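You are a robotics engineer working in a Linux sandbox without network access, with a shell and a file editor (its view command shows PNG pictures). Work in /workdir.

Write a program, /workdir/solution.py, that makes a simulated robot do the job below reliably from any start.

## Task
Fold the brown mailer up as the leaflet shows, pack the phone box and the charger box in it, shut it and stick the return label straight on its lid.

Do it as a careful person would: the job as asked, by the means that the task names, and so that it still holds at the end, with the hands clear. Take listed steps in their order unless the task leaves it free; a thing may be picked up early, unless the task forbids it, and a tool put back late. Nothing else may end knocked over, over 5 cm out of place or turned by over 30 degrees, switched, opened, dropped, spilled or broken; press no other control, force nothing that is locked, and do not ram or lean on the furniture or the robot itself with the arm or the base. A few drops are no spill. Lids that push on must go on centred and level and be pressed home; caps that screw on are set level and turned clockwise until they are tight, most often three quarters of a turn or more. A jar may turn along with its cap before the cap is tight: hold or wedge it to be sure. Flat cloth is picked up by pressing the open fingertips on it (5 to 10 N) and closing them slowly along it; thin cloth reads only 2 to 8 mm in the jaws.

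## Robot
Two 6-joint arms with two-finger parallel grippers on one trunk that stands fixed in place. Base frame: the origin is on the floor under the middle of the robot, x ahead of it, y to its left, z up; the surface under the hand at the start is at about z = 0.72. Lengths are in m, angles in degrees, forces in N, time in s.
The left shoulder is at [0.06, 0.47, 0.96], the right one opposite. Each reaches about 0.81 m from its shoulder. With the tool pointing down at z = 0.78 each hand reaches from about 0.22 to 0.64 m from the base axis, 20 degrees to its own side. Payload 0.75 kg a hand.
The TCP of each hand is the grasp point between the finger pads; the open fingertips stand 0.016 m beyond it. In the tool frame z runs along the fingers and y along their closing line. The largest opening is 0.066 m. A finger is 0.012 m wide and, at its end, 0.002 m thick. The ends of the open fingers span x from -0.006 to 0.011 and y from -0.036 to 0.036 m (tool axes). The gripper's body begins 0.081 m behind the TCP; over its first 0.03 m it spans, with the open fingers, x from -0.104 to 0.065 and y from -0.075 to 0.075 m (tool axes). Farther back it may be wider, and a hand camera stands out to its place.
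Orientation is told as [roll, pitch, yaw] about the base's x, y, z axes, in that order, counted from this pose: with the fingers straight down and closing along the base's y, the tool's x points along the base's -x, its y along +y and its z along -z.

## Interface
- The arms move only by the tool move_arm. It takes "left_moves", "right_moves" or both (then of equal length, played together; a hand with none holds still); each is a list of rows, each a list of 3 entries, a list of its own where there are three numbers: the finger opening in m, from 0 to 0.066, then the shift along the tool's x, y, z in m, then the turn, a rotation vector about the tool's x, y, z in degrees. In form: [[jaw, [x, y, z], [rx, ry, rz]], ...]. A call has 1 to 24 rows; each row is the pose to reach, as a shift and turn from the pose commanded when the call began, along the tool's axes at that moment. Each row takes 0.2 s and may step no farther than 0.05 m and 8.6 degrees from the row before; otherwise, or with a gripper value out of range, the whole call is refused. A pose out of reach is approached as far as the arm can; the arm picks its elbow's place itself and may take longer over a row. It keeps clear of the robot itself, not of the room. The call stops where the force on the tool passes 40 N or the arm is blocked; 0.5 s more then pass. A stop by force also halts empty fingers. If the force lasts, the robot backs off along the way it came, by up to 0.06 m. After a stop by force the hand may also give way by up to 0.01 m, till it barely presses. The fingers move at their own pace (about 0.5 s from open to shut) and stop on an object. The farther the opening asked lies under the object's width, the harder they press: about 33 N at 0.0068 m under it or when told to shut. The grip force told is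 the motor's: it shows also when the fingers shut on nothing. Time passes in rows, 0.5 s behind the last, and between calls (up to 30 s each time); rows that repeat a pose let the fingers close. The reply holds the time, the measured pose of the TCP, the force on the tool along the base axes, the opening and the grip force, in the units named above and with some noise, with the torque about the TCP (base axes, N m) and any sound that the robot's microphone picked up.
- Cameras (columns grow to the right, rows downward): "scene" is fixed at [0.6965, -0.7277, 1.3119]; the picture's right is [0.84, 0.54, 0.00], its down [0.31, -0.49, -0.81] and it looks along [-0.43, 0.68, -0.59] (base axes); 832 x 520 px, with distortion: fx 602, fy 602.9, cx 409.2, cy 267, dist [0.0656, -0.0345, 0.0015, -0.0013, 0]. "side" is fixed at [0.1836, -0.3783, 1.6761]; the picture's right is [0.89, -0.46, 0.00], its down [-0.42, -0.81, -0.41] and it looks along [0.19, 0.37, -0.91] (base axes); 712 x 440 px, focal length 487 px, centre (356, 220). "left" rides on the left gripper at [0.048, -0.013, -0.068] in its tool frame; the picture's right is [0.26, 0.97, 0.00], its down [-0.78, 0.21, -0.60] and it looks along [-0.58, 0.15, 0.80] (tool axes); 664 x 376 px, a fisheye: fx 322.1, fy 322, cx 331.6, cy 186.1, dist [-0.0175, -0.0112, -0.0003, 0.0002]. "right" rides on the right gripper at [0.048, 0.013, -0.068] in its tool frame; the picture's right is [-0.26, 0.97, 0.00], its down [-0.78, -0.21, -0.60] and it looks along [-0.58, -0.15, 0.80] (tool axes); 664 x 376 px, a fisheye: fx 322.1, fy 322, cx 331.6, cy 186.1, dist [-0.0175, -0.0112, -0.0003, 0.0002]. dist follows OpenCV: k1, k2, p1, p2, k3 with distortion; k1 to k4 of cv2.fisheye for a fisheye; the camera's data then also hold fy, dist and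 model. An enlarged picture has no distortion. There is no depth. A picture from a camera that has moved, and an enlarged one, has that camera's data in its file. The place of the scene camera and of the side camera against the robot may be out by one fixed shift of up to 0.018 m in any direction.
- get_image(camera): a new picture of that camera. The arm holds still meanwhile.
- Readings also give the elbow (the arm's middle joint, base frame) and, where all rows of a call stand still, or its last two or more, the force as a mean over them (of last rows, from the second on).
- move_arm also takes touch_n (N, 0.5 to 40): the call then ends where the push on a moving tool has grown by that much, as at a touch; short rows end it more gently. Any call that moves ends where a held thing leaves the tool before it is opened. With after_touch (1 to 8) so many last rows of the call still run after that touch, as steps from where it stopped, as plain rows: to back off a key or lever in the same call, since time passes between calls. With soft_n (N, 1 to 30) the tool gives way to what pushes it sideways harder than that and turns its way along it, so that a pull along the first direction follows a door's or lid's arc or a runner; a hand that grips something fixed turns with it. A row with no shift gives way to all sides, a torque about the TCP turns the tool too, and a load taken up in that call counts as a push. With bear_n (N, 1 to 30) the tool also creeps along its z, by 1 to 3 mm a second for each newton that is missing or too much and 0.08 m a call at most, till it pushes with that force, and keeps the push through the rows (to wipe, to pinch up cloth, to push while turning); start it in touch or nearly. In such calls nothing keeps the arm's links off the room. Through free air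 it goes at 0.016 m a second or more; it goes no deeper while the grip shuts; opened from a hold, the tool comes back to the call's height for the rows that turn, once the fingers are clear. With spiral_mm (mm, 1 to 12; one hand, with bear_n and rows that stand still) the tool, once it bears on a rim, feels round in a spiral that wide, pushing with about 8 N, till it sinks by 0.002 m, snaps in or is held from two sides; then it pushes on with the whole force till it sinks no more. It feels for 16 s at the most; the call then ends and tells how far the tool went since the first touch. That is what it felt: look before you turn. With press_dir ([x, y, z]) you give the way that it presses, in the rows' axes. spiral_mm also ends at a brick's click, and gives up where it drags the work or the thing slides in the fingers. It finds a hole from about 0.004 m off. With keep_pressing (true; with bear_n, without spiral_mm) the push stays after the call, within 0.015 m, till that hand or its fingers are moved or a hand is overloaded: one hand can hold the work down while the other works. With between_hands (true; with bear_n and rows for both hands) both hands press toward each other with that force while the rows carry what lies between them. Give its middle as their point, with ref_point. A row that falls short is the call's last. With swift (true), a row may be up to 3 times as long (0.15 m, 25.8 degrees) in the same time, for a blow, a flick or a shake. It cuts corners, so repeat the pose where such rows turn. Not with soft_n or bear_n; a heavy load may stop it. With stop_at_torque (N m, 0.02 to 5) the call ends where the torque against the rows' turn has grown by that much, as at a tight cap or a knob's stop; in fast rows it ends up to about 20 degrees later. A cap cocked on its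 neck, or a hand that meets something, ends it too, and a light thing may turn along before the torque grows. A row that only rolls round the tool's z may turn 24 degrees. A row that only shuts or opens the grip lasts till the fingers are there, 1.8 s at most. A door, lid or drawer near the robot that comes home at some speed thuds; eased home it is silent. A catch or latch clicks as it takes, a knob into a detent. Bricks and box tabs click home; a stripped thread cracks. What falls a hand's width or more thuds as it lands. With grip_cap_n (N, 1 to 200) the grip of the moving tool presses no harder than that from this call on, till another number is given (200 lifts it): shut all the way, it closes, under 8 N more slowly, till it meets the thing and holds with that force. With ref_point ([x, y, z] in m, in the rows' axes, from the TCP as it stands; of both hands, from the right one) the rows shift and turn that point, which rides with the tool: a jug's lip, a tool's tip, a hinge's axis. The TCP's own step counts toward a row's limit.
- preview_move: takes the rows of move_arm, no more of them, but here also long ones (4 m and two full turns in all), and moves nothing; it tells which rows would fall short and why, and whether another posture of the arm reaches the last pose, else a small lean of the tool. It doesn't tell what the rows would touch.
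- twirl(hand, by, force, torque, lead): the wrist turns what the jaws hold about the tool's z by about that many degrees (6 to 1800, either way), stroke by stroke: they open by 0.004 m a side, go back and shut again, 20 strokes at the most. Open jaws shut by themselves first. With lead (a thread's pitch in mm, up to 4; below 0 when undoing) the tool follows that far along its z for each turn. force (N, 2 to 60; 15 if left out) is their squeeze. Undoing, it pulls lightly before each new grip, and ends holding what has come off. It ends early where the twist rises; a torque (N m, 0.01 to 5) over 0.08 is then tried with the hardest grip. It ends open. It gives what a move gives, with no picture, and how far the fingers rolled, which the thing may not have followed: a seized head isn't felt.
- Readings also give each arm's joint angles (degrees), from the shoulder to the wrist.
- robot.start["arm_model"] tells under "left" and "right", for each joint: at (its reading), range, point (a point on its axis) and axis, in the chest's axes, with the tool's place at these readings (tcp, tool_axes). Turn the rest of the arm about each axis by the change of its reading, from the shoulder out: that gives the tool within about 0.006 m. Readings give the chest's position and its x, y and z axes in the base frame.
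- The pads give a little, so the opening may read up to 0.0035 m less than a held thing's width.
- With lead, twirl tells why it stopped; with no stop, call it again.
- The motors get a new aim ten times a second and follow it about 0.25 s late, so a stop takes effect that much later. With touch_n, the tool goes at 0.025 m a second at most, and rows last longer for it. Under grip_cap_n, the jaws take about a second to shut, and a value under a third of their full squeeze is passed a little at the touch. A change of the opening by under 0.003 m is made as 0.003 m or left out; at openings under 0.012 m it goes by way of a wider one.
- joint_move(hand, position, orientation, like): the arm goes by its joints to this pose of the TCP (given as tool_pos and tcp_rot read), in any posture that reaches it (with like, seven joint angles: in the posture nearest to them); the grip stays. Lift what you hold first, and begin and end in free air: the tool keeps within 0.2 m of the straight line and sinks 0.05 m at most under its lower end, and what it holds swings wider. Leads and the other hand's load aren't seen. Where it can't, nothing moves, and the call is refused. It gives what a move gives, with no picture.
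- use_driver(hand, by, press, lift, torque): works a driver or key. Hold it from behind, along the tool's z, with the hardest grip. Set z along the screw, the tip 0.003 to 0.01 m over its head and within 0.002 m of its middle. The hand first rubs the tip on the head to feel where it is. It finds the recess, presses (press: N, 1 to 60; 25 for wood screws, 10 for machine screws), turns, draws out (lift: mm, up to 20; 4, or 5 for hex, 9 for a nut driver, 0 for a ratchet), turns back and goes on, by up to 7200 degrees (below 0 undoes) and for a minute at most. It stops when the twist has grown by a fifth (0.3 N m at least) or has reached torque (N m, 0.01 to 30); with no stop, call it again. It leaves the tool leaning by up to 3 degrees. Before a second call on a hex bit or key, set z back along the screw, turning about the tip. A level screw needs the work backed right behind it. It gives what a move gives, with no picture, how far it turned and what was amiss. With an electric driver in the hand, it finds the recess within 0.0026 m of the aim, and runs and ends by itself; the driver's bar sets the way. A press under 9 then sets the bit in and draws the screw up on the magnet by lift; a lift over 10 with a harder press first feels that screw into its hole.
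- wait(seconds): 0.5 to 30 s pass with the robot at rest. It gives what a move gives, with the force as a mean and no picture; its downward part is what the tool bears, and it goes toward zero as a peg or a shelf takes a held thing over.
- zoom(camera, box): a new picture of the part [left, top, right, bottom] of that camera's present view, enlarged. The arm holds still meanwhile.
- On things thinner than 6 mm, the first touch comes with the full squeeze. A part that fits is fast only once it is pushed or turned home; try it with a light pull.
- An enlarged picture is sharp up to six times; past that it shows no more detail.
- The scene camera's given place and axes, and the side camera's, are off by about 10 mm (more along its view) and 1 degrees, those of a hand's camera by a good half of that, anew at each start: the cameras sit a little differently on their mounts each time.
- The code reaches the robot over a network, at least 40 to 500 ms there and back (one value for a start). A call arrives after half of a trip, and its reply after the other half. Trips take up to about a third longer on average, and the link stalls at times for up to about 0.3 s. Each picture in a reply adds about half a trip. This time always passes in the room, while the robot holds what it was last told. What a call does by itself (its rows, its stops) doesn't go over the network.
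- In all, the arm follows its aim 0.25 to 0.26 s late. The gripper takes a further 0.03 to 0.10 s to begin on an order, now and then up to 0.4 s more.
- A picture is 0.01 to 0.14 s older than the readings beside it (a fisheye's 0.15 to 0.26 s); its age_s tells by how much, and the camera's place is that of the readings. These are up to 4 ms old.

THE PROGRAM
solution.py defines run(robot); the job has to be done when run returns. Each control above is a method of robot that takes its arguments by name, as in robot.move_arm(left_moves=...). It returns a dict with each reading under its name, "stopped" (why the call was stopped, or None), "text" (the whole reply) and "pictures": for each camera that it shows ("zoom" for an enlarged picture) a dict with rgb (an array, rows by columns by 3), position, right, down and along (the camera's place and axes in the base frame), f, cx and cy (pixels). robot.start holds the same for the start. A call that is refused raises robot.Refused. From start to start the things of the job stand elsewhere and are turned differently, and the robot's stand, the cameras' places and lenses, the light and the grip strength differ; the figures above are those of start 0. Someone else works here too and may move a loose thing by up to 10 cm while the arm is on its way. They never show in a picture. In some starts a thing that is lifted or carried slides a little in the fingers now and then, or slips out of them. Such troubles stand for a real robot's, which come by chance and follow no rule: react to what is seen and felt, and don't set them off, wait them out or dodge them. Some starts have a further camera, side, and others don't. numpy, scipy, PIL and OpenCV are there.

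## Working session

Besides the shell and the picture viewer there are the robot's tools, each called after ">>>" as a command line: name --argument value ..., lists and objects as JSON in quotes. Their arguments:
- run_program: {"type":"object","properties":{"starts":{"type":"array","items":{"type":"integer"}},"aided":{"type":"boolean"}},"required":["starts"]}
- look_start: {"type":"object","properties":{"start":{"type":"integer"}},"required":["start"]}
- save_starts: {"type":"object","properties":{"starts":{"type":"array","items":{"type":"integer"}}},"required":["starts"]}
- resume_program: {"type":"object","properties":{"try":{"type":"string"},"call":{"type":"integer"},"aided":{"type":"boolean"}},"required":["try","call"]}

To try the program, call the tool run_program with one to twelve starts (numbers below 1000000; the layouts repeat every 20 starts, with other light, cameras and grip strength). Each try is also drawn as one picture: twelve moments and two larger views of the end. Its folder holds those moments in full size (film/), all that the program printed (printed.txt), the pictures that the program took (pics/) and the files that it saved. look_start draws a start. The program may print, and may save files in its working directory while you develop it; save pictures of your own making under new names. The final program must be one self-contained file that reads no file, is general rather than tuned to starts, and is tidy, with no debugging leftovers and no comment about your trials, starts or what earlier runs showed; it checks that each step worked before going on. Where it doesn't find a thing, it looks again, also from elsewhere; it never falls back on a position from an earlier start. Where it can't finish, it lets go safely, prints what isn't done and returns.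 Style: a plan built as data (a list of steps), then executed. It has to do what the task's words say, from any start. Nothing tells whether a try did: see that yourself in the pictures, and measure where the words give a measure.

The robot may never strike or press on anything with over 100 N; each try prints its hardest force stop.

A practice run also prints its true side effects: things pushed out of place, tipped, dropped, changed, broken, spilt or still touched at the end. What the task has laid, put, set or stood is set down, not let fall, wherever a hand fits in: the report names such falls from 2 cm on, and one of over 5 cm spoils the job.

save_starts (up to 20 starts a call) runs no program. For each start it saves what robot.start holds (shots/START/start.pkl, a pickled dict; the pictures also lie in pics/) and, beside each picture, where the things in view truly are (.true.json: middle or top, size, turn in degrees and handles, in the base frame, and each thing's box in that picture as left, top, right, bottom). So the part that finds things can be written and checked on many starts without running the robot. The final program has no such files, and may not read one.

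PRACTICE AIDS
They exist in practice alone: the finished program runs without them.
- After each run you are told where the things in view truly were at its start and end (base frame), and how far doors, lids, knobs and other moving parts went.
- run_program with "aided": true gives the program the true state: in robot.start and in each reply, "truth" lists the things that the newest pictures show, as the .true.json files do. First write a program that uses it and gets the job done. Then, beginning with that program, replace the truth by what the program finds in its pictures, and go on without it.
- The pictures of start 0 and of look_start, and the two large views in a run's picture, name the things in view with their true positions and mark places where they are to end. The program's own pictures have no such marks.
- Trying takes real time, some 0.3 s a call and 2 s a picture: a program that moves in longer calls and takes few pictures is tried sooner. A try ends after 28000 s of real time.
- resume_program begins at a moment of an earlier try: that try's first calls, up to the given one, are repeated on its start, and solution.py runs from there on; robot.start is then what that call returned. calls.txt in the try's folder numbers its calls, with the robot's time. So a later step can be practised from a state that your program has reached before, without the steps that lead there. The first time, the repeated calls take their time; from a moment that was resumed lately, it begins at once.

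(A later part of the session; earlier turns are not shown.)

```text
truly, parts that move: brown mailer right lid wing turns from 90 (shut) to 0 (open) degrees: 0 at the start, -0.1 to 94.9 on the way, 88.9 at the end; brown mailer right back ear turns from 90 (shut) to 0 (open) degrees: 0 at the start, -29.8 to 151.4 on the way, 89.5 at the end; brown mailer right inner wall turns from 90 (shut) to 0 (open) degrees: 0 at the start, -0.1 to 104.2 on the way, 85.8 at the end; brown mailer right wall top turns from 90 (shut) to 0 (open) degrees: 0 at the start, -0.8 to 98.3 on the way, 93.5 at the end; brown mailer left back ear turns from 90 (shut) to 0 (open) degrees: 0 at the start, -21.8 to 161.6 on the way, 89.5 at the end; brown mailer right outer wall turns from 90 (shut) to 0 (open) degrees: -0 at the start, -0.2 to 90.4 on the way, 89.5 at the end; brown mailer left lid wing turns from 90 (shut) to 0 (open) degrees: 0 at the start, 0 to 97.2 on the way, 88.9 at the end; brown mailer left outer wall turns from 90 (shut) to 0 (open) degrees: -0 at the start, -4.2 to 90.5 on the way, 89.5 at the end
While trying to lift the left side: stopped in row 5 (left hand): the force on the tool passed its limit at 42 N (the readings are from after the stop); the commanded pose is now the measured one
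While trying to pack the phone box: the phone box has moved
DONE @ 964
real 1124

start 221: the program ran to its end; ended at 1823 s after 1147 calls; force stops 1, the hardest at 40 N; side effects: none; picture: runs/117_start221/film.png
truly, at the start (base frame, m): brown mailer middle [0.282, -0.057, 0.721], turned -65.0 degrees; phone box middle [0.543, 0.196, 0.729], turned -96.0 degrees; brown mailer inside top [0.286, -0.056, 0.723], turned -65.0 degrees; charger box middle [0.353, 0.224, 0.729], turned -21.0 degrees; return label middle [0.373, -0.357, 0.795], turned -66.0 degrees; brown mailer right inner wall middle [0.363, -0.233, 0.721], turned to 0.0 degrees (shut 90.0, open 0.0); brown mailer right wall top middle [0.349, -0.203, 0.721], turned to 0.0 degrees (shut 90.0, open 0.0); label feeder middle [0.412, -0.34, 0.757], turned -66.0 degrees; brown mailer right outer wall middle [0.335, -0.173, 0.721], turned to -0.0 degrees (shut 90.0, open 0.0); brown mailer right back ear middle [0.409, -0.131, 0.721], turned to 0.0 degrees (shut 90.0, open 0.0); brown mailer right front ear middle [0.255, -0.201, 0.721], turned to -0.0 degrees (shut 90.0, open 0.0); brown mailer left back ear middle [0.309, 0.087, 0.721], turned to 0.0 degrees (shut 90.0, open 0.0); brown mailer left lid wing middle [0.392, 0.113, 0.721], turned to 0.0 degrees (shut 90.0, open 0.0); brown mailer left outer wall middle [0.228, 0.059, 0.721], turned to -0.0 degrees (shut 90.0, open 0.0); brown mailer left wall top middle [0.215, 0.089, 0.721], turned to 0.0 degrees (shut 90.0, open 0.0); brown mailer left inner wall middle [0.201, 0.118, 0.721], turned to 0.0 degrees (shut 90.0, open 0.0)
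truly, at the end (base frame, m): brown mailer middle [0.399, 0.001, 0.721], turned -89.0 degrees; phone box middle [0.411, 0.001, 0.732], turned -90.0 degrees; brown mailer inside top [0.403, 0.001, 0.723], turned -89.0 degrees; charger box middle [0.399, 0.001, 0.75], turned -87.0 degrees; return label middle [0.402, -0.023, 0.781], turned -89.0 degrees; label feeder middle [0.412, -0.34, 0.757], turned -66.0 degrees; brown mailer left wall top middle [0.397, 0.096, 0.781], turned to 88.3 degrees (shut 90.0, open 0.0); brown mailer right wall top middle [0.402, -0.094, 0.78], turned to 91.7 degrees (shut 90.0, open 0.0); brown mailer left outer wall middle [0.397, 0.099, 0.751], turned to 89.5 degrees (shut 90.0, open 0.0); brown mailer right outer wall middle [0.402, -0.098, 0.751], turned to 89.5 degrees (shut 90.0, open 0.0); brown mailer left lid wing middle [0.398, 0.088, 0.757], turned to 88.9 degrees (shut 90.0, open 0.0); brown mailer left inner wall middle [0.397, 0.092, 0.752], turned to 91.0 degrees (shut 90.0, open 0.0); brown mailer right lid wing middle [0.402, -0.087, 0.756], turned to 88.9 degrees (shut 90.0, open 0.0); brown mailer left front ear middle [0.365, 0.095, 0.75], turned to 89.5 degrees (shut 90.0, open 0.0); brown mailer right inner wall middle [0.402, -0.091, 0.751], turned to 87.7 degrees (shut 90.0, open 0.0); brown mailer right front ear middle [0.37, -0.095, 0.75], turned to 89.5 degrees (shut 90.0, open 0.0)
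truly, parts that move: brown mailer right inner wall turns from 90 (shut) to 0 (open) degrees: 0 at the start, 0 to 104.9 on the way, 87.7 at the end; brown mailer right wall top turns from 90 (shut) to 0 (open) degrees: 0 at the start, -0.1 to 97.2 on the way, 91.7 at the end; brown mailer right outer wall turns from 90 (shut) to 0 (open) degrees: -0 at the start, -2.7 to 90.4 on the way, 89.5 at the end; brown mailer right back ear turns from 90 (shut) to 0 (open) degrees: 0 at the start, -21.8 to 150.7 on the way, 89.5 at the end; brown mailer right front ear turns from 90 (shut) to 0 (open) degrees: -0 at the start, -27.9 to 166.5 on the way, 89.5 at the end; brown mailer left back ear turns from 90 (shut) to 0 (open) degrees: 0 at the start, -29.1 to 118.3 on the way, 89.5 at the end; brown mailer left lid wing turns from 90 (shut) to 0 (open) degrees: 0 at the start, 0 to 96 on the way, 88.9 at the end; brown mailer left outer wall turns from 90 (shut) to 0 (open) degrees: -0 at the start, -0.2 to 90.5 on the way, 89.5 at the end
While trying to pack the phone box: the left hand does not hold what it should
While trying to pack the phone box: the phone box has moved
While trying to pack the phone box: the left hand does not hold what it should
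DONE @ 1147
real 1289

start 222: the program ran to its end; ended at 1684 s after 979 calls; force stops 0; side effects: none; picture: runs/117_start222/film.png
truly, at the start (base frame, m): brown mailer middle [0.263, -0.011, 0.721], turned -106.0 degrees; phone box middle [0.521, 0.186, 0.729], turned -61.0 degrees; brown mailer inside top [0.267, -0.012, 0.723], turned -106.0 degrees; charger box middle [0.412, 0.263, 0.729], turned -58.0 degrees; return label middle [0.425, -0.266, 0.795], turned -121.0 degrees; brown mailer left inner wall middle [0.316, 0.174, 0.721], turned to 0.0 degrees (shut 90.0, open 0.0); brown mailer left wall top middle [0.307, 0.143, 0.721], turned to 0.0 degrees (shut 90.0, open 0.0); brown mailer left outer wall middle [0.298, 0.112, 0.721], turned to -0.0 degrees (shut 90.0, open 0.0); brown mailer left back ear middle [0.377, 0.081, 0.721], turned to 0.0 degrees (shut 90.0, open 0.0); brown mailer left lid wing middle [0.457, 0.046, 0.721], turned to 0.0 degrees (shut 90.0, open 0.0); brown mailer left front ear middle [0.214, 0.127, 0.721], turned to -0.0 degrees (shut 90.0, open 0.0); brown mailer right outer wall middle [0.227, -0.134, 0.721], turned to -0.0 degrees (shut 90.0, open 0.0); brown mailer right back ear middle [0.311, -0.15, 0.721], turned to 0.0 degrees (shut 90.0, open 0.0); brown mailer back wall middle [0.346, -0.035, 0.721], turned to -0.0 degrees (shut 90.0, open 0.0); brown mailer right wall top middle [0.218, -0.166, 0.721], turned to 0.0 degrees (shut 90.0, open 0.0); brown mailer right inner wall middle [0.209, -0.197, 0.721], turned to 0.0 degrees (shut 90.0, open 0.0)
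truly, at the end (base frame, m): brown mailer middle [0.412, -0.005, 0.721], turned -89.0 degrees; phone box middle [0.423, -0.004, 0.732], turned -90.0 degrees; brown mailer inside top [0.416, -0.005, 0.723], turned -89.0 degrees; charger box middle [0.414, -0.004, 0.75], turned -89.0 degrees; return label middle [0.415, -0.028, 0.78], turned -90.0 degrees; label feeder middle [0.462, -0.288, 0.757], turned -121.0 degrees; brown mailer right wall top middle [0.413, -0.1, 0.78], turned to 93.2 degrees (shut 90.0, open 0.0); brown mailer left wall top middle [0.411, 0.091, 0.78], turned to 92.2 degrees (shut 90.0, open 0.0); brown mailer right outer wall middle [0.413, -0.103, 0.751], turned to 89.5 degrees (shut 90.0, open 0.0); brown mailer right lid wing middle [0.413, -0.092, 0.756], turned to 88.9 degrees (shut 90.0, open 0.0); brown mailer left outer wall middle [0.411, 0.094, 0.751], turned to 89.5 degrees (shut 90.0, open 0.0); brown mailer right inner wall middle [0.413, -0.096, 0.751], turned to 86.1 degrees (shut 90.0, open 0.0); brown mailer right back ear middle [0.444, -0.099, 0.749], turned to 89.5 degrees (shut 90.0, open 0.0); brown mailer left lid wing middle [0.411, 0.083, 0.757], turned to 88.9 degrees (shut 90.0, open 0.0); brown mailer left inner wall middle [0.411, 0.087, 0.751], turned to 87.1 degrees (shut 90.0, open 0.0); brown mailer left front ear middle [0.379, 0.09, 0.75], turned to 89.5 degrees (shut 90.0, open 0.0)
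truly, parts that move: brown mailer left inner wall turns from 90 (shut) to 0 (open) degrees: 0 at the start, 0 to 115.1 on the way, 87.1 at the end; brown mailer left wall top turns from 90 (shut) to 0 (open) degrees: 0 at the start, -0.2 to 95 on the way, 92.2 at the end; brown mailer left outer wall turns from 90 (shut) to 0 (open) degrees: -0 at the start, -0.2 to 90.5 on the way, 89.5 at the end; brown mailer left back ear turns from 90 (shut) to 0 (open) degrees: 0 at the start, -28.6 to 153.1 on the way, 89.5 at the end; brown mailer left lid wing turns from 90 (shut) to 0 (open) degrees: 0 at the start, -0.4 to 95 on the way, 88.9 at the end; brown mailer left front ear turns from 90 (shut) to 0 (open) degrees: -0 at the start, -25.5 to 165.6 on the way, 89.5 at the end; brown mailer right outer wall turns from 90 (shut) to 0 (open) degrees: -0 at the start, -3.7 to 90.4 on the way, 89.5 at the end; brown mailer right back ear turns from 90 (shut) to 0 (open) degrees: 0 at the start, -20.8 to 153.8 on the way, 89.5 at the end
DONE @ 979
real 1169

start 223: the program ran to its end; ended at 1610 s after 969 calls; force stops 0; side effects: none; picture: runs/117_start223/film.png
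truly, at the start (base frame, m): brown mailer middle [0.291, 0.025, 0.721], turned -67.0 degrees; phone box middle [0.612, 0.268, 0.729], turned 71.0 degrees; brown mailer inside top [0.295, 0.027, 0.723], turned -67.0 degrees; charger box middle [0.291, 0.282, 0.729], turned -110.0 degrees; return label middle [0.421, -0.241, 0.795], turned -73.0 degrees; brown mailer left lid wing middle [0.406, 0.192, 0.721], turned to 0.0 degrees (shut 90.0, open 0.0); brown mailer right outer wall middle [0.341, -0.092, 0.721], turned to -0.0 degrees (shut 90.0, open 0.0); brown mailer right wall top middle [0.354, -0.123, 0.721], turned to 0.0 degrees (shut 90.0, open 0.0); brown mailer left back ear middle [0.322, 0.169, 0.721], turned to 0.0 degrees (shut 90.0, open 0.0); brown mailer right inner wall middle [0.367, -0.152, 0.721], turned to 0.0 degrees (shut 90.0, open 0.0); brown mailer right front ear middle [0.26, -0.118, 0.721], turned to -0.0 degrees (shut 90.0, open 0.0); brown mailer right back ear middle [0.416, -0.052, 0.721], turned to 0.0 degrees (shut 90.0, open 0.0); label feeder middle [0.462, -0.228, 0.757], turned -73.0 degrees; brown mailer left inner wall middle [0.215, 0.203, 0.721], turned to 0.0 degrees (shut 90.0, open 0.0); brown mailer left wall top middle [0.228, 0.173, 0.721], turned to 0.0 degrees (shut 90.0, open 0.0); brown mailer left outer wall middle [0.241, 0.143, 0.721], turned to -0.0 degrees (shut 90.0, open 0.0)
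truly, at the end (base frame, m): brown mailer middle [0.408, 0.007, 0.721], turned -87.0 degrees; phone box middle [0.419, 0.009, 0.732], turned 93.0 degrees; brown mailer inside top [0.412, 0.007, 0.723], turned -87.0 degrees; charger box middle [0.408, 0.012, 0.75], turned -87.0 degrees; return label middle [0.41, -0.014, 0.781], turned -86.0 degrees; label feeder middle [0.462, -0.228, 0.757], turned -73.0 degrees; brown mailer left wall top middle [0.403, 0.102, 0.781], turned to 90.2 degrees (shut 90.0, open 0.0); brown mailer right wall top middle [0.413, -0.088, 0.78], turned to 94.4 degrees (shut 90.0, open 0.0); brown mailer left outer wall middle [0.403, 0.106, 0.751], turned to 89.5 degrees (shut 90.0, open 0.0); brown mailer right outer wall middle [0.413, -0.091, 0.751], turned to 89.6 degrees (shut 90.0, open 0.0); brown mailer left lid wing middle [0.404, 0.095, 0.757], turned to 88.9 degrees (shut 90.0, open 0.0); brown mailer left inner wall middle [0.403, 0.099, 0.751], turned to 89.1 degrees (shut 90.0, open 0.0); brown mailer left front ear middle [0.371, 0.101, 0.75], turned to 89.5 degrees (shut 90.0, open 0.0); brown mailer left back ear middle [0.434, 0.104, 0.749], turned to 89.5 degrees (shut 90.0, open 0.0); brown mailer right lid wing middle [0.413, -0.08, 0.756], turned to 88.9 degrees (shut 90.0, open 0.0); brown mailer right inner wall middle [0.413, -0.084, 0.751], turned to 84.9 degrees (shut 90.0, open 0.0)
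truly, parts that move: brown mailer left lid wing turns from 90 (shut) to 0 (open) degrees: 0 at the start, -0.6 to 95.1 on the way, 88.9 at the end; brown mailer right outer wall turns from 90 (shut) to 0 (open) degrees: -0 at the start, -3.8 to 90.4 on the way, 89.6 at the end; brown mailer right wall top turns from 90 (shut) to 0 (open) degrees: 0 at the start, -0.2 to 97 on the way, 94.4 at the end; brown mailer left back ear turns from 90 (shut) to 0 (open) degrees: 0 at the start, -28.6 to 167.4 on the way, 89.5 at the end; brown mailer right inner wall turns from 90 (shut) to 0 (open) degrees: 0 at the start, 0 to 102.9 on the way, 84.9 at the end; brown mailer right front ear turns from 90 (shut) to 0 (open) degrees: -0 at the start, -33.3 to 163.5 on the way, 89.5 at the end; brown mailer right back ear turns from 90 (shut) to 0 (open) degrees: 0 at the start, -20.1 to 170.6 on the way, 89.5 at the end; brown mailer left inner wall turns from 90 (shut) to 0 (open) degrees: 0 at the start, 0 to 109.8 on the way, 89.1 at the end
DONE @ 969
real 1157

start 224: the program ran to its end; ended at 1472 s after 860 calls; force stops 0; side effects: none; picture: runs/117_start224/film.png
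truly, at the start (base frame, m): brown mailer middle [0.294, 0.004, 0.721], turned -84.0 degrees; phone box middle [0.471, 0.245, 0.729], turned 47.0 degrees; brown mailer inside top [0.298, 0.004, 0.723], turned -84.0 degrees; charger box middle [0.588, 0.176, 0.729], turned 5.0 degrees; return label middle [0.452, -0.274, 0.795], turned -110.0 degrees; brown mailer left back ear middle [0.367, 0.131, 0.721], turned to 0.0 degrees (shut 90.0, open 0.0); brown mailer left lid wing middle [0.454, 0.129, 0.721], turned to 0.0 degrees (shut 90.0, open 0.0); brown mailer left inner wall middle [0.275, 0.196, 0.721], turned to 0.0 degrees (shut 90.0, open 0.0); brown mailer right outer wall middle [0.307, -0.124, 0.721], turned to -0.0 degrees (shut 90.0, open 0.0); brown mailer right wall top middle [0.31, -0.157, 0.721], turned to 0.0 degrees (shut 90.0, open 0.0); brown mailer right back ear middle [0.39, -0.107, 0.721], turned to 0.0 degrees (shut 90.0, open 0.0); brown mailer left wall top middle [0.278, 0.164, 0.721], turned to 0.0 degrees (shut 90.0, open 0.0); brown mailer right inner wall middle [0.314, -0.189, 0.721], turned to 0.0 degrees (shut 90.0, open 0.0); brown mailer left outer wall middle [0.282, 0.131, 0.721], turned to -0.0 degrees (shut 90.0, open 0.0); brown mailer right front ear middle [0.222, -0.124, 0.721], turned to -0.0 degrees (shut 90.0, open 0.0); brown mailer back wall middle [0.38, 0.012, 0.721], turned to -0.0 degrees (shut 90.0, open 0.0)
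truly, at the end (base frame, m): brown mailer middle [0.402, -0.008, 0.721], turned -82.0 degrees; phone box middle [0.414, -0.007, 0.732], turned -82.0 degrees; charger box middle [0.402, -0.011, 0.75], turned -81.0 degrees; return label middle [0.408, -0.029, 0.781], turned -81.0 degrees; label feeder middle [0.493, -0.289, 0.757], turned -110.0 degrees; brown mailer left wall top middle [0.389, 0.086, 0.78], turned to 91.4 degrees (shut 90.0, open 0.0); brown mailer right wall top middle [0.416, -0.102, 0.78], turned to 93.0 degrees (shut 90.0, open 0.0); brown mailer left outer wall middle [0.388, 0.09, 0.751], turned to 89.5 degrees (shut 90.0, open 0.0); brown mailer right outer wall middle [0.416, -0.105, 0.751], turned to 89.5 degrees (shut 90.0, open 0.0); brown mailer left lid wing middle [0.39, 0.079, 0.757], turned to 88.9 degrees (shut 90.0, open 0.0); brown mailer right lid wing middle [0.415, -0.094, 0.756], turned to 88.9 degrees (shut 90.0, open 0.0); brown mailer left inner wall middle [0.389, 0.083, 0.751], turned to 87.9 degrees (shut 90.0, open 0.0); brown mailer right inner wall middle [0.415, -0.098, 0.751], turned to 86.3 degrees (shut 90.0, open 0.0); brown mailer left front ear middle [0.357, 0.082, 0.75], turned to 89.5 degrees (shut 90.0, open 0.0); brown mailer right front ear middle [0.384, -0.107, 0.75], turned to 89.5 degrees (shut 90.0, open 0.0); brown mailer left back ear middle [0.419, 0.091, 0.749], turned to 89.5 degrees (shut 90.0, open 0.0)
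truly, parts that move: brown mailer left back ear turns from 90 (shut) to 0 (open) degrees: 0 at the start, -28.8 to 154.7 on the way, 89.5 at the end; brown mailer left lid wing turns from 90 (shut) to 0 (open) degrees: 0 at the start, -0.9 to 94.4 on the way, 88.9 at the end; brown mailer left inner wall turns from 90 (shut) to 0 (open) degrees: 0 at the start, 0 to 110.8 on the way, 87.9 at the end; brown mailer right outer wall turns from 90 (shut) to 0 (open) degrees: -0 at the start, -3.8 to 90.3 on the way, 89.5 at the end; brown mailer right wall top turns from 90 (shut) to 0 (open) degrees: 0 at the start, -0.1 to 97.8 on the way, 93 at the end; brown mailer right back ear turns from 90 (shut) to 0 (open) degrees: 0 at the start, -20.4 to 149 on the way, 89.5 at the end; brown mailer left wall top turns from 90 (shut) to 0 (open) degrees: 0 at the start, -0.5 to 96.6 on the way, 91.4 at the end; brown mailer right inner wall turns from 90 (shut) to 0 (open) degrees: 0 at the start, 0 to 108.5 on the way, 86.3 at the end
DONE @ 860
real 1061

start 225: the program ran to its end; ended at 1485 s after 841 calls; force stops 0; side effects: none; picture: runs/117_start225/film.png
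truly, at the start (base frame, m): brown mailer middle [0.275, 0.039, 0.721], turned -120.0 degrees; phone box middle [0.508, 0.264, 0.729], turned 86.0 degrees; brown mailer inside top [0.278, 0.037, 0.723], turned -120.0 degrees; charger box middle [0.41, 0.29, 0.729], turned -76.0 degrees; return label middle [0.424, -0.303, 0.795], turned -102.0 degrees; brown mailer right lid wing middle [0.37, -0.141, 0.721], turned to 0.0 degrees (shut 90.0, open 0.0); brown mailer right back ear middle [0.289, -0.108, 0.721], turned to 0.0 degrees (shut 90.0, open 0.0); brown mailer back wall middle [0.35, -0.004, 0.721], turned to -0.0 degrees (shut 90.0, open 0.0); brown mailer lid middle [0.423, -0.046, 0.721], turned to -0.0 degrees (shut 90.0, open 0.0); brown mailer right outer wall middle [0.211, -0.073, 0.721], turned to -0.0 degrees (shut 90.0, open 0.0); brown mailer right wall top middle [0.195, -0.101, 0.721], turned to 0.0 degrees (shut 90.0, open 0.0); brown mailer right inner wall middle [0.179, -0.129, 0.721], turned to 0.0 degrees (shut 90.0, open 0.0); brown mailer tuck flap middle [0.493, -0.086, 0.721], turned to -0.0 degrees (shut 90.0, open 0.0); brown mailer left inner wall middle [0.371, 0.206, 0.721], turned to 0.0 degrees (shut 90.0, open 0.0); brown mailer left wall top middle [0.355, 0.178, 0.721], turned to 0.0 degrees (shut 90.0, open 0.0); label feeder middle [0.466, -0.312, 0.757], turned -102.0 degrees
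truly, at the end (base frame, m): brown mailer middle [0.406, 0.002, 0.721], turned -80.0 degrees; phone box middle [0.416, 0.004, 0.732], turned 101.0 degrees; charger box middle [0.407, 0.004, 0.75], turned -79.0 degrees; return label middle [0.412, -0.022, 0.781], turned -79.0 degrees; label feeder middle [0.466, -0.312, 0.757], turned -102.0 degrees; brown mailer left wall top middle [0.388, 0.096, 0.78], turned to 92.8 degrees (shut 90.0, open 0.0); brown mailer right wall top middle [0.423, -0.092, 0.78], turned to 94.8 degrees (shut 90.0, open 0.0); brown mailer left outer wall middle [0.388, 0.099, 0.751], turned to 89.5 degrees (shut 90.0, open 0.0); brown mailer right outer wall middle [0.423, -0.095, 0.751], turned to 89.6 degrees (shut 90.0, open 0.0); brown mailer left lid wing middle [0.39, 0.088, 0.757], turned to 88.9 degrees (shut 90.0, open 0.0); brown mailer left inner wall middle [0.389, 0.092, 0.751], turned to 86.5 degrees (shut 90.0, open 0.0); brown mailer left back ear middle [0.419, 0.101, 0.749], turned to 89.5 degrees (shut 90.0, open 0.0); brown mailer left front ear middle [0.357, 0.09, 0.75], turned to 89.5 degrees (shut 90.0, open 0.0); brown mailer right lid wing middle [0.422, -0.084, 0.757], turned to 88.0 degrees (shut 90.0, open 0.0); brown mailer right inner wall middle [0.422, -0.088, 0.751], turned to 85.4 degrees (shut 90.0, open 0.0); brown mailer right back ear middle [0.453, -0.086, 0.749], turned to 89.5 degrees (shut 90.0, open 0.0)
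truly, parts that move: brown mailer right lid wing turns from 90 (shut) to 0 (open) degrees: 0 at the start, -1.4 to 94.5 on the way, 88 at the end; brown mailer right back ear turns from 90 (shut) to 0 (open) degrees: 0 at the start, -20.3 to 151.9 on the way, 89.5 at the end; brown mailer back wall turns from 90 (shut) to 0 (open) degrees: -0 at the start, -0.1 to 91.3 on the way, 91.2 at the end; brown mailer lid turns from 90 (shut) to 0 (open) degrees: -0 at the start, -6.4 to 91.2 on the way, 91.2 at the end; brown mailer right outer wall turns from 90 (shut) to 0 (open) degrees: -0 at the start, -3.9 to 90.4 on the way, 89.6 at the end; brown mailer right wall top turns from 90 (shut) to 0 (open) degrees: 0 at the start, -0.1 to 97.5 on the way, 94.8 at the end; brown mailer right inner wall turns from 90 (shut) to 0 (open) degrees: 0 at the start, 0 to 108.7 on the way, 85.4 at the end; brown mailer tuck flap turns from 90 (shut) to 0 (open) degrees: -0 at the start, -0.8 to 120.3 on the way, 88.3 at the end
DONE @ 841
real 1090

start 226: the program ran to its end; ended at 1710 s after 990 calls; force stops 0; side effects: none; picture: runs/117_start226/film.png
truly, at the start (base frame, m): brown mailer middle [0.268, 0.11, 0.721], turned -76.0 degrees; phone box middle [0.469, 0.361, 0.729], turned -170.0 degrees; brown mailer inside top [0.272, 0.111, 0.723], turned -76.0 degrees; charger box middle [0.34, 0.324, 0.729], turned -48.0 degrees; return label middle [0.443, -0.177, 0.795], turned -80.0 degrees; brown mailer right outer wall middle [0.299, -0.014, 0.721], turned to -0.0 degrees (shut 90.0, open 0.0); brown mailer right wall top middle [0.306, -0.046, 0.721], turned to 0.0 degrees (shut 90.0, open 0.0); brown mailer right inner wall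 middle [0.314, -0.077, 0.721], turned to 0.0 degrees (shut 90.0, open 0.0); brown mailer right front ear middle [0.214, -0.027, 0.721], turned to -0.0 degrees (shut 90.0, open 0.0); brown mailer left lid wing middle [0.408, 0.257, 0.721], turned to 0.0 degrees (shut 90.0, open 0.0); brown mailer right back ear middle [0.379, 0.014, 0.721], turned to 0.0 degrees (shut 90.0, open 0.0); brown mailer left back ear middle [0.321, 0.247, 0.721], turned to 0.0 degrees (shut 90.0, open 0.0); brown mailer front wall middle [0.185, 0.09, 0.721], turned to 0.0 degrees (shut 90.0, open 0.0); brown mailer back wall middle [0.352, 0.131, 0.721], turned to -0.0 degrees (shut 90.0, open 0.0); brown mailer right lid wing middle [0.46, 0.046, 0.721], turned to 0.0 degrees (shut 90.0, open 0.0); brown mailer left inner wall middle [0.222, 0.298, 0.721], turned to 0.0 degrees (shut 90.0, open 0.0)
truly, at the end (base frame, m): brown mailer middle [0.405, 0.038, 0.721], turned -79.0 degrees; phone box middle [0.416, 0.038, 0.732], turned 100.0 degrees; charger box middle [0.407, 0.039, 0.75], turned -79.0 degrees; return label middle [0.413, 0.018, 0.78], turned -79.0 degrees; label feeder middle [0.487, -0.168, 0.757], turned -81.0 degrees; brown mailer left wall top middle [0.388, 0.132, 0.781], turned to 87.0 degrees (shut 90.0, open 0.0); brown mailer right wall top middle [0.422, -0.055, 0.78], turned to 93.2 degrees (shut 90.0, open 0.0); brown mailer left outer wall middle [0.387, 0.135, 0.751], turned to 89.5 degrees (shut 90.0, open 0.0); brown mailer left lid wing middle [0.39, 0.124, 0.757], turned to 88.9 degrees (shut 90.0, open 0.0); brown mailer left inner wall middle [0.388, 0.128, 0.752], turned to 92.4 degrees (shut 90.0, open 0.0); brown mailer left back ear middle [0.418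, 0.138, 0.749], turned to 89.5 degrees (shut 90.0, open 0.0); brown mailer right outer wall middle [0.423, -0.059, 0.751], turned to 89.5 degrees (shut 90.0, open 0.0); brown mailer right lid wing middle [0.422, -0.047, 0.756], turned to 88.9 degrees (shut 90.0, open 0.0); brown mailer right inner wall middle [0.422, -0.052, 0.751], turned to 86.1 degrees (shut 90.0, open 0.0); brown mailer right front ear middle [0.391, -0.061, 0.75], turned to 89.5 degrees (shut 90.0, open 0.0); white display middle [0.425, -0.33, 0.722], turned -90.0 degrees
truly, parts that move: brown mailer right outer wall turns from 90 (shut) to 0 (open) degrees: -0 at the start, -6.3 to 90.4 on the way, 89.5 at the end; brown mailer right wall top turns from 90 (shut) to 0 (open) degrees: 0 at the start, -0.1 to 98.2 on the way, 93.2 at the end; brown mailer right inner wall turns from 90 (shut) to 0 (open) degrees: 0 at the start, 0 to 103.5 on the way, 86.1 at the end; brown mailer right front ear turns from 90 (shut) to 0 (open) degrees: -0 at the start, -31.9 to 164.6 on the way, 89.5 at the end; brown mailer left lid wing turns from 90 (shut) to 0 (open) degrees: 0 at the start, 0 to 96.5 on the way, 88.9 at the end; brown mailer right back ear turns from 90 (shut) to 0 (open) degrees: 0 at the start, -22.6 to 172 on the way, 89.5 at the end; brown mailer left back ear turns from 90 (shut) to 0 (open) degrees: 0 at the start, -28.2 to 172 on the way, 89.5 at the end; brown mailer front wall turns from 90 (shut) to 0 (open) degrees: 0 at the start, 0 to 148 on the way, 89.3 at the end
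DONE @ 990
real 1233

start 227: the program ran to its end; ended at 1443 s after 742 calls; force stops 0; side effects: none; picture: runs/117_start227/film.png
truly, at the start (base frame, m): brown mailer middle [0.357, 0.071, 0.721], turned -106.0 degrees; phone box middle [0.569, 0.298, 0.729], turned 69.0 degrees; brown mailer inside top [0.361, 0.07, 0.723], turned -106.0 degrees; charger box middle [0.314, 0.309, 0.729], turned -54.0 degrees; return label middle [0.478, -0.252, 0.795], turned -70.0 degrees; brown mailer left inner wall middle [0.412, 0.257, 0.721], turned to 0.0 degrees (shut 90.0, open 0.0); brown mailer right outer wall middle [0.321, -0.051, 0.721], turned to -0.0 degrees (shut 90.0, open 0.0); brown mailer right wall top middle [0.312, -0.083, 0.721], turned to 0.0 degrees (shut 90.0, open 0.0); brown mailer right back ear middle [0.405, -0.067, 0.721], turned to 0.0 degrees (shut 90.0, open 0.0); brown mailer left wall top middle [0.403, 0.226, 0.721], turned to 0.0 degrees (shut 90.0, open 0.0); brown mailer right inner wall middle [0.303, -0.114, 0.721], turned to 0.0 degrees (shut 90.0, open 0.0); brown mailer right front ear middle [0.242, -0.02, 0.721], turned to -0.0 degrees (shut 90.0, open 0.0); brown mailer back wall middle [0.44, 0.047, 0.721], turned to -0.0 degrees (shut 90.0, open 0.0); brown mailer left outer wall middle [0.394, 0.194, 0.721], turned to -0.0 degrees (shut 90.0, open 0.0); brown mailer front wall middle [0.275, 0.096, 0.721], turned to 0.0 degrees (shut 90.0, open 0.0); brown mailer right lid wing middle [0.491, -0.081, 0.721], turned to 0.0 degrees (shut 90.0, open 0.0)
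truly, at the end (base frame, m): brown mailer middle [0.365, -0.028, 0.721], turned -111.0 degrees; phone box middle [0.569, 0.298, 0.729], turned 69.0 degrees; brown mailer inside top [0.369, -0.029, 0.723], turned -111.0 degrees; charger box middle [0.314, 0.309, 0.729], turned -54.0 degrees; return label middle [0.478, -0.252, 0.795], turned -70.0 degrees; brown mailer right lid wing middle [0.394, -0.155, 0.835], turned to 0.7 degrees (shut 90.0, open 0.0); brown mailer left wall top middle [0.414, 0.098, 0.771], turned to 38.6 degrees (shut 90.0, open 0.0); brown mailer right inner wall middle [0.296, -0.208, 0.728], turned to 11.2 degrees (shut 90.0, open 0.0); brown mailer left inner wall middle [0.404, 0.072, 0.783], turned to 72.4 degrees (shut 90.0, open 0.0); brown mailer left lid wing middle [0.473, 0.047, 0.835], turned to 0.1 degrees (shut 90.0, open 0.0); blue battery cover middle [0.325, -0.36, 0.724], turned -90.0 degrees; brown mailer right wall top middle [0.307, -0.178, 0.722], turned to -0.3 degrees (shut 90.0, open 0.0); brown mailer left outer wall middle [0.408, 0.081, 0.745], turned to 51.4 degrees (shut 90.0, open 0.0); brown mailer left front ear middle [0.368, 0.074, 0.752], turned to 89.0 degrees (shut 90.0, open 0.0); brown mailer right back ear middle [0.364, -0.131, 0.753], turned to 86.3 degrees (shut 90.0, open 0.0); silver charging socket middle [0.405, -0.355, 0.722], turned -90.0 degrees
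truly, parts that move: brown mailer left inner wall turns from 90 (shut) to 0 (open) degrees: 0 at the start, 0 to 121.5 on the way, 72.4 at the end; brown mailer right outer wall turns from 90 (shut) to 0 (open) degrees: -0 at the start, -3.1 to 1.3 on the way, 0.5 at the end; brown mailer right wall top turns from 90 (shut) to 0 (open) degrees: 0 at the start, -0.3 to 8.4 on the way, -0.3 at the end; brown mailer right back ear turns from 90 (shut) to 0 (open) degrees: 0 at the start, -14.6 to 167.5 on the way, 86.3 at the end; brown mailer left wall top turns from 90 (shut) to 0 (open) degrees: 0 at the start, 0 to 69.5 on the way, 38.6 at the end; brown mailer right inner wall turns from 90 (shut) to 0 (open) degrees: 0 at the start, -0.1 to 31.8 on the way, 11.2 at the end; brown mailer right front ear turns from 90 (shut) to 0 (open) degrees: -0 at the start, -15.3 to 167 on the way, 85.3 at the end; brown mailer back wall turns from 90 (shut) to 0 (open) degrees: -0 at the start, -0.5 to 92.4 on the way, 81.8 at the end
While trying to roll the left side over: the inner wall has not stayed down
While trying to roll the left side over: the inner wall has not stayed down
While trying to roll the left side over: the inner wall has not stayed down
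While trying to roll the left side over: the inner wall has not stayed down
While trying to roll the left side over: the inner wall has not stayed down
FAILED roll the left side over
real 1022

start 228: the program ran to its end; ended at 1562 s after 929 calls; force stops 0; side effects: none; picture: runs/117_start228/film.png
truly, at the start (base frame, m): brown mailer middle [0.291, 0.025, 0.721], turned -82.0 degrees; phone box middle [0.619, 0.236, 0.729], turned 107.0 degrees; brown mailer inside top [0.295, 0.026, 0.723], turned -82.0 degrees; charger box middle [0.382, 0.28, 0.729], turned -125.0 degrees; return label middle [0.442, -0.299, 0.795], turned -64.0 degrees; brown mailer right back ear middle [0.391, -0.082, 0.721], turned to 0.0 degrees (shut 90.0, open 0.0); brown mailer right wall top middle [0.313, -0.134, 0.721], turned to 0.0 degrees (shut 90.0, open 0.0); brown mailer right inner wall middle [0.318, -0.166, 0.721], turned to 0.0 degrees (shut 90.0, open 0.0); brown mailer right outer wall middle [0.309, -0.102, 0.721], turned to -0.0 degrees (shut 90.0, open 0.0); brown mailer right lid wing middle [0.476, -0.059, 0.721], turned to 0.0 degrees (shut 90.0, open 0.0); label feeder middle [0.481, -0.281, 0.757], turned -64.0 degrees; brown mailer back wall middle [0.376, 0.037, 0.721], turned to -0.0 degrees (shut 90.0, open 0.0); brown mailer right front ear middle [0.224, -0.105, 0.721], turned to -0.0 degrees (shut 90.0, open 0.0); brown mailer lid middle [0.46, 0.049, 0.721], turned to -0.0 degrees (shut 90.0, open 0.0); brown mailer left back ear middle [0.358, 0.155, 0.721], turned to 0.0 degrees (shut 90.0, open 0.0); brown mailer left outer wall middle [0.273, 0.152, 0.721], turned to -0.0 degrees (shut 90.0, open 0.0)
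truly, at the end (base frame, m): brown mailer middle [0.402, 0.002, 0.721], turned -89.0 degrees; phone box middle [0.411, 0.003, 0.732], turned 91.0 degrees; brown mailer inside top [0.406, 0.002, 0.723], turned -89.0 degrees; charger box middle [0.403, 0.008, 0.75], turned -89.0 degrees; return label middle [0.401, -0.021, 0.78], turned -89.0 degrees; label feeder middle [0.481, -0.281, 0.757], turned -64.0 degrees; brown mailer right wall top middle [0.404, -0.093, 0.781], turned to 89.4 degrees (shut 90.0, open 0.0); brown mailer left wall top middle [0.4, 0.097, 0.781], turned to 89.0 degrees (shut 90.0, open 0.0); brown mailer right outer wall middle [0.404, -0.096, 0.751], turned to 89.5 degrees (shut 90.0, open 0.0); brown mailer left outer wall middle [0.4, 0.101, 0.751], turned to 89.5 degrees (shut 90.0, open 0.0); brown mailer right lid wing middle [0.404, -0.085, 0.756], turned to 88.6 degrees (shut 90.0, open 0.0); brown mailer right front ear middle [0.372, -0.093, 0.75], turned to 89.5 degrees (shut 90.0, open 0.0); brown mailer right inner wall middle [0.403, -0.089, 0.752], turned to 90.2 degrees (shut 90.0, open 0.0); brown mailer left lid wing middle [0.4, 0.09, 0.757], turned to 88.9 degrees (shut 90.0, open 0.0); brown mailer left inner wall middle [0.4, 0.094, 0.752], turned to 90.3 degrees (shut 90.0, open 0.0); brown mailer right back ear middle [0.435, -0.092, 0.749], turned to 89.5 degrees (shut 90.0, open 0.0)
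truly, parts that move: brown mailer right back ear turns from 90 (shut) to 0 (open) degrees: 0 at the start, -20.4 to 153.6 on the way, 89.5 at the end; brown mailer right wall top turns from 90 (shut) to 0 (open) degrees: 0 at the start, -0.2 to 97.5 on the way, 89.4 at the end; brown mailer right inner wall turns from 90 (shut) to 0 (open) degrees: 0 at the start, 0 to 118.3 on the way, 90.2 at the end; brown mailer right outer wall turns from 90 (shut) to 0 (open) degrees: -0 at the start, -3.5 to 90.4 on the way, 89.5 at the end; brown mailer right lid wing turns from 90 (shut) to 0 (open) degrees: 0 at the start, 0 to 96.1 on the way, 88.6 at the end; brown mailer back wall turns from 90 (shut) to 0 (open) degrees: -0 at the start, -0.4 to 92.4 on the way, 91.2 at the end; brown mailer right front ear turns from 90 (shut) to 0 (open) degrees: -0 at the start, -30 to 164.5 on the way, 89.5 at the end; brown mailer lid turns from 90 (shut) to 0 (open) degrees: -0 at the start, -5.1 to 91.2 on the way, 91.2 at the end
DONE @ 929
real 1106

start 229: the program ran to its end; ended at 1572 s after 877 calls; force stops 0; side effects: none; picture: runs/117_start229/film.png
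truly, at the start (base frame, m): brown mailer middle [0.342, -0.013, 0.721], turned -113.0 degrees; phone box middle [0.529, 0.198, 0.729], turned 114.0 degrees; brown mailer inside top [0.345, -0.015, 0.723], turned -113.0 degrees; charger box middle [0.266, 0.251, 0.729], turned -116.0 degrees; return label middle [0.485, -0.296, 0.795], turned -103.0 degrees; brown mailer right lid wing middle [0.458, -0.179, 0.721], turned to 0.0 degrees (shut 90.0, open 0.0); brown mailer right back ear middle [0.374, -0.156, 0.721], turned to 0.0 degrees (shut 90.0, open 0.0); brown mailer left inner wall middle [0.416, 0.165, 0.721], turned to 0.0 degrees (shut 90.0, open 0.0); brown mailer left wall top middle [0.403, 0.136, 0.721], turned to 0.0 degrees (shut 90.0, open 0.0); label feeder middle [0.526, -0.306, 0.757], turned -103.0 degrees; brown mailer left outer wall middle [0.391, 0.105, 0.721], turned to -0.0 degrees (shut 90.0, open 0.0); brown mailer left front ear middle [0.309, 0.13, 0.721], turned to -0.0 degrees (shut 90.0, open 0.0); brown mailer right outer wall middle [0.292, -0.131, 0.721], turned to -0.0 degrees (shut 90.0, open 0.0); brown mailer lid middle [0.499, -0.078, 0.721], turned to -0.0 degrees (shut 90.0, open 0.0); brown mailer right wall top middle [0.28, -0.162, 0.721], turned to 0.0 degrees (shut 90.0, open 0.0); brown mailer back wall middle [0.421, -0.046, 0.721], turned to -0.0 degrees (shut 90.0, open 0.0)
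truly, at the end (base frame, m): brown mailer middle [0.4, 0.005, 0.721], turned -77.0 degrees; phone box middle [0.411, 0.006, 0.732], turned 104.0 degrees; brown mailer inside top [0.404, 0.006, 0.723], turned -77.0 degrees; charger box middle [0.402, 0.006, 0.75], turned -78.0 degrees; return label middle [0.407, -0.016, 0.78], turned -77.0 degrees; label feeder middle [0.526, -0.306, 0.757], turned -103.0 degrees; brown mailer right wall top middle [0.421, -0.087, 0.78], turned to 94.7 degrees (shut 90.0, open 0.0); brown mailer left wall top middle [0.379, 0.098, 0.78], turned to 90.5 degrees (shut 90.0, open 0.0); brown mailer right outer wall middle [0.422, -0.091, 0.751], turned to 89.6 degrees (shut 90.0, open 0.0); brown mailer left outer wall middle [0.379, 0.102, 0.751], turned to 89.5 degrees (shut 90.0, open 0.0); brown mailer right lid wing middle [0.42, -0.08, 0.757], turned to 87.9 degrees (shut 90.0, open 0.0); brown mailer right front ear middle [0.39, -0.094, 0.75], turned to 89.5 degrees (shut 90.0, open 0.0); brown mailer right inner wall middle [0.421, -0.084, 0.751], turned to 85.5 degrees (shut 90.0, open 0.0); brown mailer right back ear middle [0.452, -0.08, 0.749], turned to 89.5 degrees (shut 90.0, open 0.0); brown mailer left lid wing middle [0.382, 0.091, 0.757], turned to 88.9 degrees (shut 90.0, open 0.0); brown mailer left back ear middle [0.41, 0.105, 0.749], turned to 89.5 degrees (shut 90.0, open 0.0)
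truly, parts that move: brown mailer right lid wing turns from 90 (shut) to 0 (open) degrees: 0 at the start, -0.3 to 95.2 on the way, 87.9 at the end; brown mailer right back ear turns from 90 (shut) to 0 (open) degrees: 0 at the start, -29.3 to 166.9 on the way, 89.5 at the end; brown mailer left inner wall turns from 90 (shut) to 0 (open) degrees: 0 at the start, -0.1 to 112.5 on the way, 88.8 at the end; brown mailer left wall top turns from 90 (shut) to 0 (open) degrees: 0 at the start, -0.7 to 97.9 on the way, 90.5 at the end; brown mailer left outer wall turns from 90 (shut) to 0 (open) degrees: -0 at the start, -5.4 to 90.5 on the way, 89.5 at the end; brown mailer left front ear turns from 90 (shut) to 0 (open) degrees: -0 at the start, -24.1 to 165.7 on the way, 89.5 at the end; brown mailer right outer wall turns from 90 (shut) to 0 (open) degrees: -0 at the start, -0.2 to 90.4 on the way, 89.6 at the end; brown mailer lid turns from 90 (shut) to 0 (open) degrees: -0 at the start, -5.9 to 91.5 on the way, 91.5 at the end
While trying to pack the phone box: something is in the left hand's way
While trying to pack the phone box: the phone box has moved
DONE @ 877
real 1146
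```

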